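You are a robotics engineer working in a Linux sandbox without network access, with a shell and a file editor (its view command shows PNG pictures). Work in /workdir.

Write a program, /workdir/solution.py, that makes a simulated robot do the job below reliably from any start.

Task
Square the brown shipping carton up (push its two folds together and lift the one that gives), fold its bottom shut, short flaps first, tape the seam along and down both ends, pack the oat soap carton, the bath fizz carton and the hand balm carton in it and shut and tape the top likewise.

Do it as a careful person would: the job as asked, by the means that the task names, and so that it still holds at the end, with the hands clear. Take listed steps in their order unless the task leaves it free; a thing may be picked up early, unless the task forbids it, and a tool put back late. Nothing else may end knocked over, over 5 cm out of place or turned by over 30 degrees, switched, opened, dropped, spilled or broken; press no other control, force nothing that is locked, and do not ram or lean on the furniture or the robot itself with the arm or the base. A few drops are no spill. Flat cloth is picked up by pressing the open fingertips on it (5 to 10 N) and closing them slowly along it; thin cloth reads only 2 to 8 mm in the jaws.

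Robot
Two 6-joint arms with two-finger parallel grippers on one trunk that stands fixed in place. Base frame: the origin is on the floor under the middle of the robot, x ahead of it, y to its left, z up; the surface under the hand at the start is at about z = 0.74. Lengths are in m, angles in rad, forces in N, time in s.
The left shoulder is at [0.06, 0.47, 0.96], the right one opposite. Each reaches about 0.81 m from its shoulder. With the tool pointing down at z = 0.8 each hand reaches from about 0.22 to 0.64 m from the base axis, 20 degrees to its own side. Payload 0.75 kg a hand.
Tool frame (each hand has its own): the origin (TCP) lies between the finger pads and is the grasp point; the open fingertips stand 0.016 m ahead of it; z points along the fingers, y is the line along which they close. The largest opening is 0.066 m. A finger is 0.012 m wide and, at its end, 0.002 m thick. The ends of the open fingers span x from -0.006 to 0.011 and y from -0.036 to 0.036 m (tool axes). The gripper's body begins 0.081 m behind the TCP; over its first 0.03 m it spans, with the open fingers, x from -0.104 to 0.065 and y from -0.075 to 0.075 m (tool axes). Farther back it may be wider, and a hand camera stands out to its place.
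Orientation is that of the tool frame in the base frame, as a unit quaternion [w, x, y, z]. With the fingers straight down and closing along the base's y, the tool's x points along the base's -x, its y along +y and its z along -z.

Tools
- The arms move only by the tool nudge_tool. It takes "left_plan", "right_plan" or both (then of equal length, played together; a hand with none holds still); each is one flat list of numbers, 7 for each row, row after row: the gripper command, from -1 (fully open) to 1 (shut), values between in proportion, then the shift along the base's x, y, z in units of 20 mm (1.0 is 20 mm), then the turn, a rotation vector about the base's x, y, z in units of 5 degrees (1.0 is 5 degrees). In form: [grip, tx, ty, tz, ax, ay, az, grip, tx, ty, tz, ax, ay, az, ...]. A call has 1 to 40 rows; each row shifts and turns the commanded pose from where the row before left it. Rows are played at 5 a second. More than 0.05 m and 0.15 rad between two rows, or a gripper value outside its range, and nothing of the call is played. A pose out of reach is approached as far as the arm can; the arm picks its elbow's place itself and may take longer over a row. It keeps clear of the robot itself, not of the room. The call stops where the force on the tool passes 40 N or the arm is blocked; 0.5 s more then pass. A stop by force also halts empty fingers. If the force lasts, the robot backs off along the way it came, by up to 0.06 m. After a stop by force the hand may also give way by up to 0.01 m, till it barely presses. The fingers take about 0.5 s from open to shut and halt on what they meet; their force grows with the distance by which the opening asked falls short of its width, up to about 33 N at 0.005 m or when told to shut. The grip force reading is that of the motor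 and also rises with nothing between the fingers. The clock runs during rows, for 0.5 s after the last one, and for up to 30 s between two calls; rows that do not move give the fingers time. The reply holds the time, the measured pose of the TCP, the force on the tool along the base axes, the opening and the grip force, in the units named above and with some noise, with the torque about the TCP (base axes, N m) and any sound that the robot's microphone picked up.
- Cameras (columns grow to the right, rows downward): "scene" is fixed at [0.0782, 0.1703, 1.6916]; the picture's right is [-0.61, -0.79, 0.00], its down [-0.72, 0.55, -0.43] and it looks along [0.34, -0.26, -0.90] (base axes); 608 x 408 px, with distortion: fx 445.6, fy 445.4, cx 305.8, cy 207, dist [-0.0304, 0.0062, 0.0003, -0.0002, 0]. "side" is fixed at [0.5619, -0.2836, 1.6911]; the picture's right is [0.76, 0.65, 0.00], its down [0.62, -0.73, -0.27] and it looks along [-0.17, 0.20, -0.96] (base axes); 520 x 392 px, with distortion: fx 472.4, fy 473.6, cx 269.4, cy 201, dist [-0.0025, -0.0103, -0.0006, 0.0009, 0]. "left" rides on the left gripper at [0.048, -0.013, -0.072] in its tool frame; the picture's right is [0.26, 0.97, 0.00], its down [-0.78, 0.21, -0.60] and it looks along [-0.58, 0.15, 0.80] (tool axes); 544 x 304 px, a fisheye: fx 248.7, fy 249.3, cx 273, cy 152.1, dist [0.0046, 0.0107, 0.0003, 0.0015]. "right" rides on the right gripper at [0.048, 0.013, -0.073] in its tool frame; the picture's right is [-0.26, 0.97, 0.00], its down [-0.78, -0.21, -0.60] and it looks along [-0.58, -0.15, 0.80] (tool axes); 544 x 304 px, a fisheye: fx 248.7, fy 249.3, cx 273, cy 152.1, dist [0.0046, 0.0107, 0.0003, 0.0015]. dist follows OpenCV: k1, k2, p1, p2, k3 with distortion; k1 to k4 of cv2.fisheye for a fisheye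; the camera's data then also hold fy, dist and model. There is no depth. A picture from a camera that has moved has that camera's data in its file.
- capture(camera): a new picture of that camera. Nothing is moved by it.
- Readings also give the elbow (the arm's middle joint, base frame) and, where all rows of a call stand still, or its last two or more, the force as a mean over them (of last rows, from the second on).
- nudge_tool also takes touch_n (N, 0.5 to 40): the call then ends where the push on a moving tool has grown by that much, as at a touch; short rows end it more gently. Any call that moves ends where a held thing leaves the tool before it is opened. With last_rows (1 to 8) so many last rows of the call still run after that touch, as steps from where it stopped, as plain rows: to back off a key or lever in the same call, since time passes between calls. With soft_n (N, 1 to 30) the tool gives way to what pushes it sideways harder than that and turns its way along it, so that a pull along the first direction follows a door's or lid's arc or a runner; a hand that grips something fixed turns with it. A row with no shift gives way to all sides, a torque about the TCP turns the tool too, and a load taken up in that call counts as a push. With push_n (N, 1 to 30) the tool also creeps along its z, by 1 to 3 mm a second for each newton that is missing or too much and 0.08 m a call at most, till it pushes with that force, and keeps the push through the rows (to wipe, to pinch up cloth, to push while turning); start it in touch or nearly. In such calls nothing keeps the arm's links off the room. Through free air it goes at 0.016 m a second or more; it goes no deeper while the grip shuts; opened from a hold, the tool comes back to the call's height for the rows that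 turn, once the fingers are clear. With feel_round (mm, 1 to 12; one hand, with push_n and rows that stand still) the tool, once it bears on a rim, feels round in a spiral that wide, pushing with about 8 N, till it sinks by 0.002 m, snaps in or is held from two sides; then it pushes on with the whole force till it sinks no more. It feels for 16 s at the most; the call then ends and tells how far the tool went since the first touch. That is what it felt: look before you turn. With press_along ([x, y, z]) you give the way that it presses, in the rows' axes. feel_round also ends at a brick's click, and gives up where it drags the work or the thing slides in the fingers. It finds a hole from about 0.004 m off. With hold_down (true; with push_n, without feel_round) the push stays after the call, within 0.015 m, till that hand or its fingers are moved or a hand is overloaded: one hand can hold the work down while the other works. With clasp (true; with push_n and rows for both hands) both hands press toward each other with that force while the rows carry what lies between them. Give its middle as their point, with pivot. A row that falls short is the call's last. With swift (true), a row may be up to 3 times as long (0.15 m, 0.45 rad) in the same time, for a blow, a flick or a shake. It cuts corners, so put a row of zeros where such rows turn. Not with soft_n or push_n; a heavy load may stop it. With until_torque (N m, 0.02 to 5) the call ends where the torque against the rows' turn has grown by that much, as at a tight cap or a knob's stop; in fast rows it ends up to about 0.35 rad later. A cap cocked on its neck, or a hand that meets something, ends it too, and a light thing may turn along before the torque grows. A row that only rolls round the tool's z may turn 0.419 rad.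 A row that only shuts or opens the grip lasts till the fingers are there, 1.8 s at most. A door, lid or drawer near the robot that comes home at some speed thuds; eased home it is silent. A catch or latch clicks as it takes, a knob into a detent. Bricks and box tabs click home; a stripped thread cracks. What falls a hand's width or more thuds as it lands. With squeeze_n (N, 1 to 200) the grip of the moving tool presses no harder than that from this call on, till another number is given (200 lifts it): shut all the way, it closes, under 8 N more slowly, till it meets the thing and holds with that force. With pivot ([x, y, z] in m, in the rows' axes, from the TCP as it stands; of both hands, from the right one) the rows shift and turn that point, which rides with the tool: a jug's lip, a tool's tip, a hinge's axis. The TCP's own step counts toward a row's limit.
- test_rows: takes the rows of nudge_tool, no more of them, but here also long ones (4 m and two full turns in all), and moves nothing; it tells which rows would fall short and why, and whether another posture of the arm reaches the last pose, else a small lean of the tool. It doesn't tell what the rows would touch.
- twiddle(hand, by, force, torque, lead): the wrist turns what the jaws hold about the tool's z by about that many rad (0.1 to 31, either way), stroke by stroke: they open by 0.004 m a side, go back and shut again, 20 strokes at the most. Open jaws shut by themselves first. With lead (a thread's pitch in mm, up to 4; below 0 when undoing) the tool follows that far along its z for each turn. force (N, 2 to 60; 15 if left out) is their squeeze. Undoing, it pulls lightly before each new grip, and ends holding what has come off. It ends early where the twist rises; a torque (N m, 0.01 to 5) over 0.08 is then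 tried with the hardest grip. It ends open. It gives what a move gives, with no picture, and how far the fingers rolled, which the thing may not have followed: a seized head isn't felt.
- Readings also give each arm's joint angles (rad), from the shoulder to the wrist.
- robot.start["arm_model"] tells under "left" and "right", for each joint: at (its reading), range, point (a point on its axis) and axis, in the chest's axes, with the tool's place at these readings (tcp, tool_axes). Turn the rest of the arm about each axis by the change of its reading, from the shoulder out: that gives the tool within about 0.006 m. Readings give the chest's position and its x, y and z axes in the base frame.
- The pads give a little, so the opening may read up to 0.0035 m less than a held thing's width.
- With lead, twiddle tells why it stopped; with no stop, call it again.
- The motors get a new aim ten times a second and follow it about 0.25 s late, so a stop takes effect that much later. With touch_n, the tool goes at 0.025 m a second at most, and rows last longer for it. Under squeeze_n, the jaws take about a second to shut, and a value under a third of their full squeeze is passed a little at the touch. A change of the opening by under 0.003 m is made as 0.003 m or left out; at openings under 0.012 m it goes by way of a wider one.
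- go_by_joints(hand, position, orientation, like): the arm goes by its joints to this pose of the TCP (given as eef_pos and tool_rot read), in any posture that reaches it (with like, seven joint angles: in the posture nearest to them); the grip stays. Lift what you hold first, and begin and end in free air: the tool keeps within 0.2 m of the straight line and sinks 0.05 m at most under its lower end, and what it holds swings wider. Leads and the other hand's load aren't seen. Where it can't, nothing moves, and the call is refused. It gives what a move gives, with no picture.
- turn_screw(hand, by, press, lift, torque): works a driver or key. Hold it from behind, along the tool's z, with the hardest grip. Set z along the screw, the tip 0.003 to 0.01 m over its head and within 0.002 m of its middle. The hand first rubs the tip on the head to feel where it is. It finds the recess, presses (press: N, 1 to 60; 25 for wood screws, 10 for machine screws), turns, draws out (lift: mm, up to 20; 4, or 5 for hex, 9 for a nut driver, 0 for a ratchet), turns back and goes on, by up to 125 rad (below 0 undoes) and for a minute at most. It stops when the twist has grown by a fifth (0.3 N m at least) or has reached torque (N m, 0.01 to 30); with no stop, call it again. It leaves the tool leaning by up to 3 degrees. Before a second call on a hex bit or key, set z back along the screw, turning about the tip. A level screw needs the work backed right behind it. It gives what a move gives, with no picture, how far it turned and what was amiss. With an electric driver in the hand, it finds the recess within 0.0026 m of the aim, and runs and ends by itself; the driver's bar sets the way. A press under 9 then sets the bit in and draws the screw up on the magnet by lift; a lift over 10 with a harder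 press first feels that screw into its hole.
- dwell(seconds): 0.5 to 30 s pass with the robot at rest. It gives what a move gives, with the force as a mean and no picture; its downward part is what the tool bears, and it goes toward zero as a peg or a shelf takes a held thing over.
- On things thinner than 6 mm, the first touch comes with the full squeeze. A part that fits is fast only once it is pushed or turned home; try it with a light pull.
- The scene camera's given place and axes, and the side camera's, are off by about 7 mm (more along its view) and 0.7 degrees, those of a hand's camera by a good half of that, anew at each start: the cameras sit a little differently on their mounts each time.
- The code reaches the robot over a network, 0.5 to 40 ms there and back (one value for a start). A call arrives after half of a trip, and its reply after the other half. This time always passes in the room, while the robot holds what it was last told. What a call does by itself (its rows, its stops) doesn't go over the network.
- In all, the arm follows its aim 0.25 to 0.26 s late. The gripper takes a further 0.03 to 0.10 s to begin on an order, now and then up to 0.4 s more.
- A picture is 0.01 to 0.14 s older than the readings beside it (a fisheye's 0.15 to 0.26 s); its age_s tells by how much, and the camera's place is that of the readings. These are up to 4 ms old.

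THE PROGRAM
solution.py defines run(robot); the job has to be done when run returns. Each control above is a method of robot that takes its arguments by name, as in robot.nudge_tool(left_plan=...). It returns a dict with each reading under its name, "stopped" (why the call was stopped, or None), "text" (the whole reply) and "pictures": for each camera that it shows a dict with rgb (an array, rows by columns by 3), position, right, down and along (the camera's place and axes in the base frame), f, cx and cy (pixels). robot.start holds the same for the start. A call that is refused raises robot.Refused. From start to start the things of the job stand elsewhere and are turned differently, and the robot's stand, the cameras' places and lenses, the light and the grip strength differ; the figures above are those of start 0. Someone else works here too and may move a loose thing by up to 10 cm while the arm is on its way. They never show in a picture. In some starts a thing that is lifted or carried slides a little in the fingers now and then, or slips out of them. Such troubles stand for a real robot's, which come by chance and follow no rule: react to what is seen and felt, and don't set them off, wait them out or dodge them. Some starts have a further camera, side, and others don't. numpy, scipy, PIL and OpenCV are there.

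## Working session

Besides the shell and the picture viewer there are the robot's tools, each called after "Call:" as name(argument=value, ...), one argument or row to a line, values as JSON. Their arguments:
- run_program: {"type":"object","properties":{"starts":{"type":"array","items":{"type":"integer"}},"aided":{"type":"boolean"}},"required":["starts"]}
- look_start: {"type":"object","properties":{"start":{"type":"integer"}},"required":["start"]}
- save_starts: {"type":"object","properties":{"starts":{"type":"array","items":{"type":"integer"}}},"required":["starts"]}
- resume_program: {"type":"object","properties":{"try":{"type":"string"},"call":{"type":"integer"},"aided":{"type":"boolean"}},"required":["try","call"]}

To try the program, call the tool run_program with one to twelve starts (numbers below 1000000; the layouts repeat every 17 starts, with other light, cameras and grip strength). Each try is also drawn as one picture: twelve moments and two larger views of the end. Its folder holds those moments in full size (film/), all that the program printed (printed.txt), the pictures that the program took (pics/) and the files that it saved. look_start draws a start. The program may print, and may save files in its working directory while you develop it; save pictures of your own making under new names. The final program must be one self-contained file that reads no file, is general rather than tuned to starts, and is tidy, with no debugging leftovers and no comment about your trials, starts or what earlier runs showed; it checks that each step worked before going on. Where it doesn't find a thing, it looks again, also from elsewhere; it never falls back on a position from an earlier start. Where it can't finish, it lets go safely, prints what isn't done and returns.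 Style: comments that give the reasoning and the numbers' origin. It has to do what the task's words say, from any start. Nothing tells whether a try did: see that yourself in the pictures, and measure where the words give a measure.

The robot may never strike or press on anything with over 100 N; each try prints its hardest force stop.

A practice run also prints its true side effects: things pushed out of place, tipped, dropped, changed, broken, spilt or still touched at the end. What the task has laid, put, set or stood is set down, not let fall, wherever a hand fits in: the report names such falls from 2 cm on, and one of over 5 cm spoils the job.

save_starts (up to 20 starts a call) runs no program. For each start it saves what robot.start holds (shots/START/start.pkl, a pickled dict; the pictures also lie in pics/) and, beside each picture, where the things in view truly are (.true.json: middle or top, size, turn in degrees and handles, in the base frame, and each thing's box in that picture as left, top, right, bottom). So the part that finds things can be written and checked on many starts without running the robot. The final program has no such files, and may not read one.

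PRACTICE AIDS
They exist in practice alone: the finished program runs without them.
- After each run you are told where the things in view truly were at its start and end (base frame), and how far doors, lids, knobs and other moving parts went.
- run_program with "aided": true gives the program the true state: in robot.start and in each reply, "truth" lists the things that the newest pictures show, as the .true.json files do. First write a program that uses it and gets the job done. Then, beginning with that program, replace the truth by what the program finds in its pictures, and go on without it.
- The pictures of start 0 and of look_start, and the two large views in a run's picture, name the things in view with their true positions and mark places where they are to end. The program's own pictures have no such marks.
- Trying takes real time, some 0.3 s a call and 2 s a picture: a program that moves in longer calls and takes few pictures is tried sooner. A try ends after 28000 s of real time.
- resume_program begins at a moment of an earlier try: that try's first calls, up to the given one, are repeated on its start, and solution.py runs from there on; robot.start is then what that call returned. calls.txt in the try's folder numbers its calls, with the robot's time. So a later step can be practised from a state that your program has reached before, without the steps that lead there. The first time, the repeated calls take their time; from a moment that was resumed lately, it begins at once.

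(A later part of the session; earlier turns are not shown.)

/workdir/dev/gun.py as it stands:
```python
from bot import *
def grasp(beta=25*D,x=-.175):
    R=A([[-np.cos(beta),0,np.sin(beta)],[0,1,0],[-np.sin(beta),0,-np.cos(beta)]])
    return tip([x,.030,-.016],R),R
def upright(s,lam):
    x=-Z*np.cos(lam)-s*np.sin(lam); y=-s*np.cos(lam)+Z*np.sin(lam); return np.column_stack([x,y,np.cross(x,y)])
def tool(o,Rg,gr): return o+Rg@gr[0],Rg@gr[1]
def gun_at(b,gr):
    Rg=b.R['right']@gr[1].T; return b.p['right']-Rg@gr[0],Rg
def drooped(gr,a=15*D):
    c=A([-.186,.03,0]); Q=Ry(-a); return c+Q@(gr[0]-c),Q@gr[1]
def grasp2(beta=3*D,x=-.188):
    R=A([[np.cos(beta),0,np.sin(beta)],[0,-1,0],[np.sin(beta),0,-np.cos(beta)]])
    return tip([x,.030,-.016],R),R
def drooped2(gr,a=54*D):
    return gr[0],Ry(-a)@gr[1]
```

View /workdir/v/m.png

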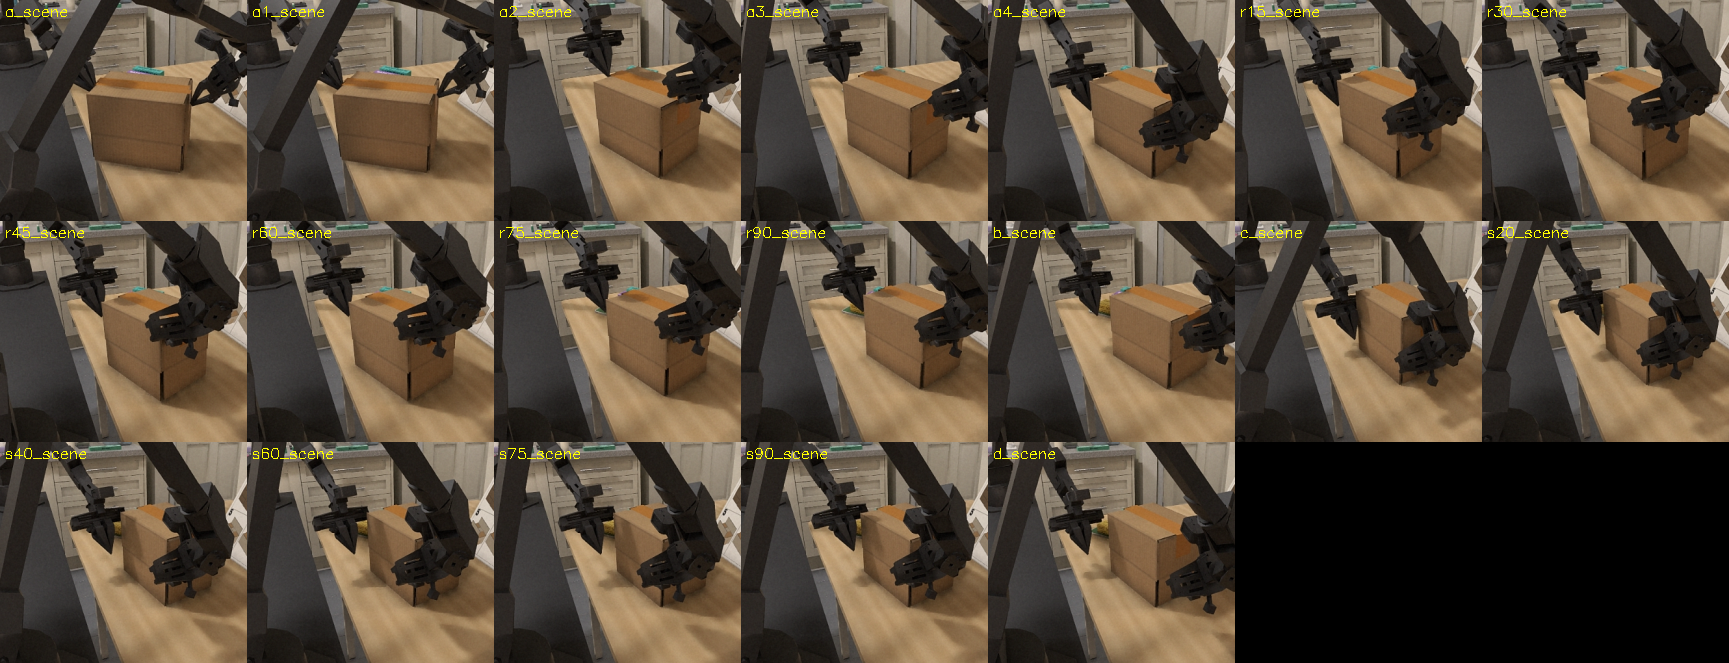

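```bash
cd /workdir && ls dev runs | head -100
```

```text
dev:
__pycache__
bot.py
cal.py
cal8.npy
calT8.npy
chk.py
col.py
drv.py
dry.py
edge.py
fitm.py
fitm2.py
gun.py
kin.py
opt1.py
sfm.py
tcal.py
tg.py
vis.py

runs:
002_start0
003_start0
004_start8
005_start8
006_start8
007_start8
008_start8
009_start8
010_start8
011_start8
012_start8
013_start8
014_start8
015_start8
016_start8
017_start8
018_start8
019_start8
020_start8
021_start8
022_start8
023_start8
024_start8
025_start8
026_start8
027_start8
028_start8
029_start8
030_start8
031_start8
032_start8
033_start8
034_start8
035_start8
036_start8
037_start8
```

```bash
cd /workdir && cat dev/kin.py dev/bot.py
```

```text
import numpy as np
from scipy.spatial.transform import Rotation as Rot
A=np.array
def unit(v):
    v=np.asarray(v,float); return v/np.linalg.norm(v)
def rv(v): return Rot.from_rotvec(np.asarray(v,float)).as_matrix()
def logR(R): return Rot.from_matrix(R).as_rotvec()
def Rz(a): c,s=np.cos(a),np.sin(a); return A([[c,-s,0],[s,c,0],[0,0,1.]])
def Ry(a): c,s=np.cos(a),np.sin(a); return A([[c,0,s],[0,1.,0],[-s,0,c]])
def Rx(a): c,s=np.cos(a),np.sin(a); return A([[1.,0,0],[0,c,-s],[0,s,c]])
def R_of(q): return Rot.from_quat([q[1],q[2],q[3],q[0]]).as_matrix()
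def quat_of(R):
    q=Rot.from_matrix(R).as_quat(); return [float(q[3]),float(q[0]),float(q[1]),float(q[2])]
D=np.pi/180
X,Y,Z=np.eye(3)
def frame_zx(z,x):
    z=unit(z); x=np.asarray(x,float); x=unit(x-z*(x@z)); return np.column_stack([x,np.cross(z,x),z])
def frame_zy(z,y):
    z=unit(z); y=np.asarray(y,float); y=unit(y-z*(y@z)); return np.column_stack([np.cross(y,z),y,z])
DOWN=frame_zx(-Z,-X)
SH={'left':A([.06,.47,.96]),'right':A([.06,-.47,.96])}
SG={'left':-1,'right':1}
LO=A([-3.054,-1.815,0.035,-3.054,-1.8326,-3.054]); HI=A([3.054,1.2217,3.1067,3.054,2.199,3.054])
UP=np.hypot(.3,.0595); UA=np.arctan2(.0595,.3)
def fk(side,q,full=False):
    s=SG[side]
    R1=Rz(s*q[0])@Ry(q[1]); e=SH[side]+R1@A([.0595,0,.3])
    R2=R1@Ry(q[2]); w=e+R2[:,2]*.3
    R3=R2@Rz(s*q[3]); R4=R3@Ry(q[4]); R=R4@Rz(s*q[5]); p=w+R[:,2]*.2
    if full: return p,R,e,w,R1,R2,R3,R4
    return p,R
def ik(side,p,R,flip=False):
    """returns q (6), reach margin"""
    s=SG[side]; w=p-.2*R[:,2]-SH[side]
    a=np.arctan2(w[1],w[0]); r=np.hypot(w[0],w[1]); d=np.hypot(r,w[2])
    c=(d*d-UP*UP-.09)/(2*UP*.3)
    g=np.arccos(np.clip(c,-1,1))
    q2=g+UA
    q1=np.arctan2(r,w[2])-np.arctan2(.3*np.sin(g),UP+.3*np.cos(g))-UA
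    M=(Rz(a)@Ry(q1+q2)).T@R
    b=np.arccos(np.clip(M[2,2],-1,1)); a4=np.arctan2(M[1,2],M[0,2]); a6=np.arctan2(M[2,1],-M[2,0])
    if flip:
        b=-b; a4=(a4+2*np.pi)%(2*np.pi)-np.pi; a6=(a6+2*np.pi)%(2*np.pi)-np.pi
    return A([s*a,q1,q2,s*a4,b,s*a6]),UP+.3-d
def margin(side,p,R,flip=False):
    q,m=ik(side,p,R,flip)
    return m,np.minimum(q-LO,HI-q).min(),q
def jac(side,q):
    p,R,e,w,R1,R2,R3,R4=fk(side,q,True); s=SG[side]
    ax=[s*Z,R1[:,1],R1[:,1],s*R2[:,2],R3[:,1],s*R[:,2]]; pt=[SH[side],SH[side],e,e,w,w]
    return np.vstack([A([np.cross(a,p-o) for a,o in zip(ax,pt)]).T,A(ax).T])
CAM={'left':(A([.048,-.013,-.072]),A([[.26,.97,0],[-.78,.21,-.6],[-.58,.15,.8]]).T),
     'right':(A([.048,.013,-.073]),A([[-.26,.97,0],[-.78,-.21,-.6],[-.58,-.15,.8]]).T)}
def project(pic,P):
    P=np.asarray(P,float); sh=P.shape[:-1]; P=P.reshape(-1,3)-pic['position']
    x,y,z=P@pic['right'],P@pic['down'],P@pic['along']; k=pic['dist']
    if pic['model']=='fisheye':
        r=np.hypot(x,y)+1e-12; t=np.arctan2(r,z); t2=t*t
        td=t*(1+t2*(k[0]+t2*(k[1]+t2*(k[2]+t2*k[3])))); u,v=x/r*td,y/r*td
    else:
        z=np.maximum(z,1e-3); x,y=x/z,y/z; r2=np.minimum(x*x+y*y,2.); g=1+r2*(k[0]+r2*(k[1]+r2*k[4]))
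        u=x*g+2*k[2]*x*y+k[3]*(r2+2*x*x); v=y*g+k[2]*(r2+2*y*y)+2*k[3]*x*y
    return np.stack([pic['f']*u+pic['cx'],pic['fy']*v+pic['cy']],-1).reshape(sh+(2,))
def rays(pic,uv):
    uv=np.asarray(uv,float); sh=uv.shape[:-1]; uv=uv.reshape(-1,2)
    u,v=(uv[:,0]-pic['cx'])/pic['f'],(uv[:,1]-pic['cy'])/pic['fy']; k=pic['dist']
    if pic['model']=='fisheye':
        td=np.hypot(u,v)+1e-12; t=td.copy()
        for _ in range(8):
            t2=t*t; t=td/(1+t2*(k[0]+t2*(k[1]+t2*(k[2]+t2*k[3]))))
        x,y,z=u/td*np.sin(t),v/td*np.sin(t),np.cos(t)
    else:
        x,y=u.copy(),v.copy()
        for _ in range(8):
            r2=x*x+y*y; g=1+r2*(k[0]+r2*(k[1]+r2*k[4]))
            x,y=(u-2*k[2]*x*y-k[3]*(r2+2*x*x))/g,(v-k[2]*(r2+2*y*y)-2*k[3]*x*y)/g
        z=np.ones_like(x)
    d=np.outer(x,pic['right'])+np.outer(y,pic['down'])+np.outer(z,pic['along'])
    return (d/np.linalg.norm(d,axis=1,keepdims=True)).reshape(sh+(3,))
def on_plane(pic,uv,z):
    d=rays(pic,uv); return pic['position']+d*((z-pic['position'][2])/d[...,2])[...,None]
def loadpic(path):
    import json,cv2
    p=json.load(open(path[:-4]+'.json'))
    for k in ['position','right','down','along','dist']: p[k]=A(p[k])
    p['rgb']=cv2.imread(path)[...,::-1].copy(); return p
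from cal import *
import pickle,os
np.set_printoptions(precision=4,suppress=True,linewidth=160)
def tilt(az,t,spin=0): return Rz(az)@Ry(-t)@DOWN@Rz(spin)
def tip(p,R): return A(p,float)-.016*R[:,2]
def G(w): return 1-2*w/.066
def look_pose(h,eye,target,up=.35,xhint=-X):
    c,M=MOUNT[h]; d=unit(M[:,2]*np.cos(up)-M[:,1]*np.sin(up))
    R=frame_zx(A(target)-A(eye),xhint)@frame_zx(d,X).T
    return A(eye)-R@c,R
KP=A([68,220,260,54,86,13])
def wrench(p,*fs):
    return sum((np.r_[f,np.cross(A(a)-p,f)] for a,f in fs),np.zeros(6))
class Bot:
    def __init__(s,robot,x=None,resume=None):
        s.robot=robot; s.logf=open('log.txt','a'); s.truth={}; s.n=0; s.verbose=True
        x=np.zeros(30) if x is None else x; s.x={'left':x[:15],'right':x[15:]}
        s.take(robot.start)
        s.raw={h:(A(s.r[h+'_eef_pos']),R_of(s.r[h+'_tool_rot'])) for h in SIDES}
        s.cmd={h:(s.p[h].copy(),s.R[h].copy()) for h in SIDES}
        s.bias={h:np.zeros(6) for h in SIDES}
        s.grip={h:G(min(s.w[h],.066)) for h in SIDES}; s.mem={}; s.load={h:None for h in SIDES}; s.push={h:np.zeros(6) for h in SIDES}; s.ident=[]
        if resume: s.__dict__.update(pickle.load(open(resume,'rb'))); s.take(robot.start)
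    def mark(s,name):
        s.log(f'MARK {name} call {s.n}')
        pickle.dump({k:getattr(s,k) for k in ('raw','cmd','bias','grip','n','truth','mem','x','load','push')},open(f'mark_{name}.pk','wb'))
    def log(s,*a): print(*a,file=s.logf); s.logf.flush()
    def take(s,r):
        s.fresh=set()
        for t in r.get('truth') or []: k=t['name'].replace('brown shipping carton','C').strip(); s.truth[k]=t; s.fresh.add(k)
        if 'left_eef_pos' not in r: return
        s.r=r; s.t=r['time']; s.p={}; s.R={}
        s.F={h:A(r.get(h+'_mean force',r[h+'_wrist_force'])) for h in SIDES}; s.w={h:r[h+'_width'] for h in SIDES}
        s.q={h:np.delete(A(r[h+'_joint angles']),2) for h in SIDES}
        for h in SIDES:
            p,s.R[h]=true_pose(h,s.q[h],A(r[h+'_eef_pos']),R_of(r[h+'_tool_rot']),s.x[h][:6]); s.p[h]=p+s.x[h][12:]
    def state(s,h):
        p,R=s.cmd[h]
        f=lambda v,n:'['+' '.join(f'{a:.{n}f}' for a in v)+']'
        return f"{h[0]}{f(s.p[h],3)} e{f((s.p[h]-p)*1e3,0)}{f(logR(s.R[h]@R.T)/D,0)} F{f(s.F[h],0)} w{s.w[h]*1e3:.0f}"
    def qraw(s,h,p,R,flip=None):
        q,m=ik(h,A(p,float)-s.x[h][12:],R,s.q[h][4]<0 if flip is None else flip); return q-s.x[h][:6],m
    def toraw(s,h,p,R,w=None):
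        q,m=s.qraw(h,p+s.bias[h][:3],rv(s.bias[h][3:])@R)
        w=s.push[h] if w is None else w
        if s.load[h] is not None: w=w+wrench(p,(p+R@s.load[h][0],s.load[h][1]*Z))
        q=q+jac(h,q+s.x[h][:6]).T@w/KP
        if m<0 or (q<LO).any() or (q>HI).any(): s.bad=(h,round(m,3),q.round(2))
        return fk(h,q)
    def play(s,paths,tag='',**kw):
        n=len(next(iter(paths.values())))
        for i in range(0,n,40):
            part={h:v[i:i+40] for h,v in paths.items()}; plan={}; raws={}; s.bad=None
            for h,v in part.items():
                raws[h]=[s.raw[h]]+[s.toraw(h,w[0],w[1],w[3] if len(w)>3 else None) for w in v]; rows=[]
                for (p,R),(pp,RR),w in zip(raws[h],raws[h][1:],v): rows+=[float(np.clip(w[2],-1,1)),*map(float,(pp-p)/.02),*map(float,logR(RR@R.T)/(5*D))]
                plan[h+'_plan']=rows
            if s.bad: s.log('LIMIT',s.bad)
            r=s.robot.nudge_tool(**plan,**kw); s.n+=1
            s.take(r); why=r['stopped'] or ''
            for h,v in part.items():
                s.cmd[h]=(v[-1][0].copy(),v[-1][1].copy()); s.grip[h]=v[-1][2]; s.raw[h]=raws[h][-1]
                if len(v[-1])>3: s.push[h]=v[-1][3]
                if not why: s.ident.append((h,ik(h,*s.raw[h],s.q[h][4]<0)[0],s.q[h],s.F[h],A(r.get(h+'_ft_torque',[0,0,0])))); pickle.dump(s.ident,open('ident.pk','wb'))
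                if why or 'push_n' in kw or 'soft_n' in kw or h+' hand out of reach' in r['text']:
                    s.cmd[h]=(s.p[h].copy(),s.R[h].copy()); s.raw[h]=(A(r[h+'_eef_pos']),R_of(r[h+'_tool_rot'])); s.bias[h]=np.zeros(6); s.push[h]=np.zeros(6)
            extra=[l for l in r['text'].split('\n') if not l.startswith(('left_','right_','chest','time','left joints','right joints','stop'))]
            s.log(f'#{s.n} {tag} t{s.t:.0f}',' | '.join(s.state(h) for h in part),why[11:80].replace('the force on the tool','F'),*extra)
            if why: return r
        return r
    def line(s,h,way,step=.025,turn=6*D,n=None):
        out=[]; p,R=s.cmd[h]; g=s.grip[h]
        for w in way:
            pp=p if w[0] is None else A(w[0],float); RR=R if w[1] is None else w[1]; g=w[2] if len(w)>2 and w[2] is not None else g
            v=logR(RR@R.T); k=n or max(1,int(np.ceil(max(np.linalg.norm(pp-p)/step,np.linalg.norm(v)/turn))))
            out+=[(p+(pp-p)*j/k,rv(v*j/k)@R,g) for j in range(1,k+1)]; p,R=pp,RR
        return out
    def path(s,h,way,step=.025,turn=6*D,tag='',hold=0,**kw):
        path=s.line(h,way,step,turn); return s.play({h:path+[path[-1]]*hold},tag,**kw)
    def go(s,h,p=None,R=None,g=None,**kw): return s.path(h,[(p,R,g)],**kw)
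    def go2(s,L,Rr,step=.025,turn=6*D,tag='',hold=0,**kw):
        n=max(len(s.line('left',[L],step,turn)),len(s.line('right',[Rr],step,turn)))
        P={'left':s.line('left',[L],n=n),'right':s.line('right',[Rr],n=n)}
        return s.play({h:v+[v[-1]]*hold for h,v in P.items()},tag,**kw)
    def trim(s,*hs,n=2,tol=.0012):
        for _ in range(n):
            e={h:np.r_[s.cmd[h][0]-s.p[h],logR(s.cmd[h][1]@s.R[h].T)] for h in hs}
            todo=[h for h in hs if np.linalg.norm(e[h][:3])>tol or np.linalg.norm(e[h][3:])>.012]
            if not todo: break
            for h in todo: s.bias[h]+=e[h]
            s.play({h:[(*s.cmd[h],s.grip[h])]*3 for h in todo},'trim')
    def joints(s,h,p,R,tag='',flip=False):
        q,m=s.qraw(h,p,R,flip); pr,Rr=fk(h,q)
        if m<0: s.log('LIMIT J',m)
        s.n+=1; r=s.robot.go_by_joints(hand=h,position=[float(x) for x in pr],orientation=quat_of(Rr),like=[float(x) for x in np.insert(q,2,0)])
        s.take(r); s.cmd[h]=(A(p,float),R.copy()); s.raw[h]=(pr,Rr); s.bias[h]=np.zeros(6); s.log(f'#{s.n} J {tag} t{s.t:.0f}',s.state(h),r['stopped'] or '')
        return r
    def swing(s,h,p,R,g=None,step=.02,turn=6*D,hold=0,**kw):
        o=s.x[h][12:]; q0=ik(h,s.cmd[h][0]-o,s.cmd[h][1])[0]; q1=ik(h,A(p,float)-o,R)[0]
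        F=[fk(h,q0+(q1-q0)*f) for f in np.linspace(0,1,41)]
        n=int(np.ceil(40*max(max(np.linalg.norm(b[0]-a[0])/step,np.linalg.norm(logR(b[1]@a[1].T))/turn) for a,b in zip(F,F[1:]))))
        F=[fk(h,q0+(q1-q0)*f) for f in np.linspace(0,1,n+1)[1:]]; path=[(a+o,b,s.grip[h] if g is None else g) for a,b in F]
        return s.play({h:path+[path[-1]]*hold},**kw)
    def dwell(s,t):
        s.take(s.robot.dwell(seconds=t)); s.n+=1
    def snap(s,cam,name=None):
        r=s.robot.capture(camera=cam); s.n+=1; s.take(r); raw=pic=r['pictures'][cam]
        if cam in SIDES: pic=fixed(pic,*cam_pose(cam,s.q[cam],pic,s.x[cam])[:2])
        rec=dict(pic=pic,raw={k:v for k,v in raw.items() if k!='rgb'},truth=r.get('truth'),p=dict(s.p),R=dict(s.R),q=dict(s.q),w=dict(s.w),F=dict(s.F),x=dict(s.x))
        name=name or f'{s.n:03d}'
        pickle.dump(rec,open(f'{name}_{cam}.pkl','wb'))
        s.log(f'#{s.n} snap {cam} {name}',s.carton() if s.verbose else '')
        return pic
    def carton(s):
        o=[]
        for k,t in sorted(s.truth.items()):
            if k not in s.fresh: continue
            if k=='C' or 'gun' in k: o.append(f"{k[-3:]}{t['centre']} y{t['yaw']:.0f} t{t['tilt']:.0f}")
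            elif k.startswith('C ') and 'now' in t: o.append(k.split()[1][:1]+k.split()[2][0].upper()+f"{t['now']:.0f}")
        return ' '.join(o)
```

```bash
cd /workdir && cat solution.py dev/col.py dev/dry.py
```

```text
import sys; sys.path.insert(0,'/workdir/dev')
from col import *
MARK='/workdir/runs/035_start8/mark_taped.pk'
def run(robot):
    b=Bot(robot,None,MARK); b.verbose=False
    sg={'left':-1,'right':1}; b.bias={h:np.zeros(6) for h in SIDES}
    cur=[None]
    def see(n):
        Rc=Rz(cur[0][6]*D); o=A([*cur[0][4:6],.74])
        b.snap('scene',n); c=b.truth['C']; b.log('   C',(A(c['centre'])-o)@Rc*1e3//1,c['yaw'],c['tilt'],'F',*[(b.F[h]@Rc).round() for h in SIDES],'tips',*[(b.p[h]+.016*b.R[h][:,2]-o)@Rc*1e3//1 for h in SIDES])
    def row(h,v,z,d,f,x,y,yaw):
        Rc=Rz(yaw*D); R=tilt(yaw*D-18*D,45*D) if h=='left' else tilt(yaw*D+np.pi-22*D,45*D)
        t=A([x,y,.74])+Rc@A([sg[h]*(.118+d),v,z]); p=tip(t,R); return (p,R,1,wrench(p,(t,-sg[h]*f*Rc[:,0])))
    def go(*way,tag='',step=.008):
        W=[]
        for w in way:
            w=np.r_[w,cur[0][len(w):]]; d=w-cur[0]; n=int(max(1,np.ceil(max(np.linalg.norm(d[[0,1,2,4,5]])/step,abs(d[3])/2,abs(d[6])/3))))
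            W+=[cur[0]+d*j/n for j in range(1,n+1)]; cur[0]=w
        b.play({h:[row(h,*w) for w in W+W[-1:]] for h in SIDES},tag)
    cur[0]=A([0,.26,.05,0,.3597,-.148,-31])
    for h in SIDES: b.swing(h,*row(h,*cur[0])[:2],g=1,tag='over')
    go((0,.155,.035,0),step=.02,tag='down'); b.trim(*SIDES); go((0,.155,0,0),(0,.155,0,16),tag='clasp'); see('a')
    go((0,.18),tag='lift'); see('a1'); go((0,.18,0,16,.37,-.16,-62),tag='carry'); see('a2'); go((0,.155),tag='set'); go((0,.155,0,0),(0,.155,.035),tag='let'); see('a3'); b.mark('B')
    v0,z0=-.05,.10
    go((v0,z0,.035,0),step=.02,tag='down'); b.trim(*SIDES); go((v0,z0,0,0),(v0,z0,0,16),tag='clasp'); see('a4')
    def axis(phi,ve,a,h): return ve-a*np.cos(phi*D)+h*np.sin(phi*D),a*np.sin(phi*D)+h*np.cos(phi*D)
    for phi,ve in ((15,.04),(30,0),(45,-.04),(60,-.08),(75,-.088),(90,-.088)):
        go((*axis(phi,ve,.129,.10),0,16),tag=f'roll{phi}'); see(f'r{phi}')
    v,z=cur[0][:2]; go((v,z,0,0),(v,z,.035,0),tag='let'); see('b'); b.mark('lying')
    v0,z0=-.088+.092,.05
    go((v0,z0,.035,0),tag='down'); b.trim(*SIDES); go((v0,z0,0,0),(v0,z0,0,16),tag='clasp'); see('c')
    for phi,ve in ((20,.05),(40,0),(60,-.05),(75,-.079),(90,-.079)):
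        go((*axis(phi,ve,.085,z0),0,16),tag=f'roll{phi}'); see(f's{phi}')
    v,z=cur[0][:2]; go((v,z,0,0),(v,z,.035,0),tag='let'); see('d'); b.mark('upright')
from gun import *
from scipy.spatial import cKDTree
def shell(lo,hi,gap=.014):
    ax=[np.linspace(a,b,max(2,int(np.ceil((b-a)/gap))+1)) for a,b in zip(lo,hi)]
    P=np.stack(np.meshgrid(*ax,indexing='ij'),-1).reshape(-1,3)
    return P[((np.abs(P-A(lo))<1e-9)|(np.abs(P-A(hi))<1e-9)).any(1)]
BODY=np.vstack([shell(A(a)/1e3,A(b)/1e3) for a,b in [([-35,-75,-102],[30,75,-81]),([30,0,-98],[65,28,-62]),([-42,-25,-135],[20,25,-100]),([-122,-28,-138],[-40,28,-98]),([-30,-36,-215],[30,36,-135])]])
def fingers(w,z0=.016):
    P=[]
    for z in np.arange(z0,-.082,-.009):
        k=min(1,(.016-z)/.054); hx=.006+.022*k if z>-.04 else .024; t=.002+.024*k
        P+=[(x,s*(w/2+y),z) for s in (-1,1) for x in (-hx,0,hx) for y in (0,t)]
    return A(P)
def hand(h,p,R,w=0,z0=.016,arm=True,flip=False):
    P=np.vstack([BODY*[1,SG[h],1],fingers(w,z0)])@R.T+p
    if arm:
        q,m=ik(h,p,R,flip); _,_,e,wr,R1,R2,*_=fk(h,q,True)
        ring=A([[.028*np.cos(a),.028*np.sin(a),0] for a in np.arange(8)*np.pi/4])@R2.T
        P=np.vstack([P]+[e+(wr-e)*f+ring for f in np.linspace(0,1,16)])
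    return P
def sdf(P,box):
    c,R,s=box; d=np.abs((P-c)@R)-A(s)/2
    return np.linalg.norm(np.maximum(d,0),axis=1)+np.minimum(d.max(1),0)
def gap(P,boxes): return min(sdf(P,b).min() for b in boxes)
def between(P,Q): return cKDTree(P).query(Q)[0].min()
I3=np.eye(3)
TABLE=(A([.6,0,.64]),I3,[.9,2,.2]); PLAT=(A([-.017,0,.64]),I3,[.4,1.3,.4])
def gunpts():
    c=lambda x,y,r,hz:A([(x+r*np.cos(a),y+r*np.sin(a),z) for a in np.arange(0,6.28,.012/r) for z in np.linspace(-hz,hz,5)])
    return np.vstack([c(0,0,.012,.028),c(-.1047,.0586,.054,.028),shell([-.292,.0205,-.014],[-.164,.0395,.014]),shell([-.16,-.005,-.028],[-.012,.026,-.024])])
GUN=gunpts()
"""dry run: a robot that does just what it is told"""
from col import *
import sys,importlib.util,os
class Dry:
    def __init__(s,mark):
        m=pickle.load(open(mark,'rb')); s.pose={h:(m['raw'][h][0].copy(),m['raw'][h][1].copy()) for h in SIDES}; s.g=dict(m['grip']); s.flip={h:False for h in SIDES}; s.start=s.reply()
    def reply(s):
        r={'time':0,'stopped':None,'text':''}
        for h in SIDES:
            p,R=s.pose[h]; r.update({h+'_eef_pos':p,h+'_tool_rot':quat_of(R),h+'_wrist_force':[0,0,0],h+'_width':(1-s.g[h])*.033,h+'_grasp_force':0,h+'_joint angles':np.insert(ik(h,p,R,s.flip[h])[0],2,0)})
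        return r
    def nudge_tool(s,**k):
        for h in SIDES:
            for row in A(k.get(h+'_plan',[])).reshape(-1,7):
                assert np.linalg.norm(row[1:4])*.02<.05 and np.linalg.norm(row[4:])*5*D<.15,row
                p,R=s.pose[h]; s.pose[h]=(p+row[1:4]*.02,rv(row[4:]*5*D)@R); s.g[h]=row[0]
        return s.reply()
    def dwell(s,**k): return s.reply()
    def go_by_joints(s,hand,position,orientation,like): s.pose[hand]=(A(position),R_of(orientation)); s.flip[hand]=like[5]<0; return s.reply()
if __name__=='__main__':
    os.makedirs('/tmp/dry',exist_ok=True); os.chdir('/tmp/dry'); open('log.txt','w')
    sp=importlib.util.spec_from_file_location('s','/workdir/solution.py'); m=importlib.util.module_from_spec(sp); sp.loader.exec_module(m)
    old=Bot.play
    def play(s,paths,tag='',**kw):
        n=len(next(iter(paths.values()))); out=[]; pts={}
        for h in SIDES:
            v=paths.get(h,[(*s.cmd[h],s.grip[h])]*n); fl=s.q[h][4]<0
            pts[h]=[hand(h,p,R,(1-g)*.033,-.012,flip=fl) for p,R,g,*_ in v]
            if h in paths:
                M=[margin(h,p,R,fl) for p,R,g,*_ in v]; Q=A([m[2] for m in M])/D
                out.append(f"{h[0]}: reach {min(m[0] for m in M)*1e3:.0f} joint {min(m[1] for m in M)/D:.0f} q5 {np.abs(Q[:,4]).min():.0f} dq {np.abs(np.diff(Q,axis=0)).max() if n>1 else 0:.0f} "+' '.join(f'{k} {min(gap(P,o) for P in pts[h])*1e3:.0f}' for k,o in dict(tab=[TABLE],plat=[PLAT],**s.mem.get('obs',{})).items()))
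        if 'gr' in s.mem:
            gp,gR=s.mem['gr']; GP=(GUN-gp)@gR; v=paths.get('right',[(*s.cmd['right'],0)]*n)
            pts['right']=[np.vstack([P,GP@R.T+p]) for P,(p,R,g,*_) in zip(pts['right'],v)]
        print(tag or s.n,' | '.join(out),'hh %.0f'%(1e3*min(between(a,b) for a,b in zip(pts['left'],pts['right']))))
        return old(s,paths,tag,**kw)
    Bot.play=play; Bot.snap=lambda *a,**k:None; Bot.trim=lambda *a,**k:None; Bot.mark=lambda *a:None
    m.run(Dry(m.MARK))
```

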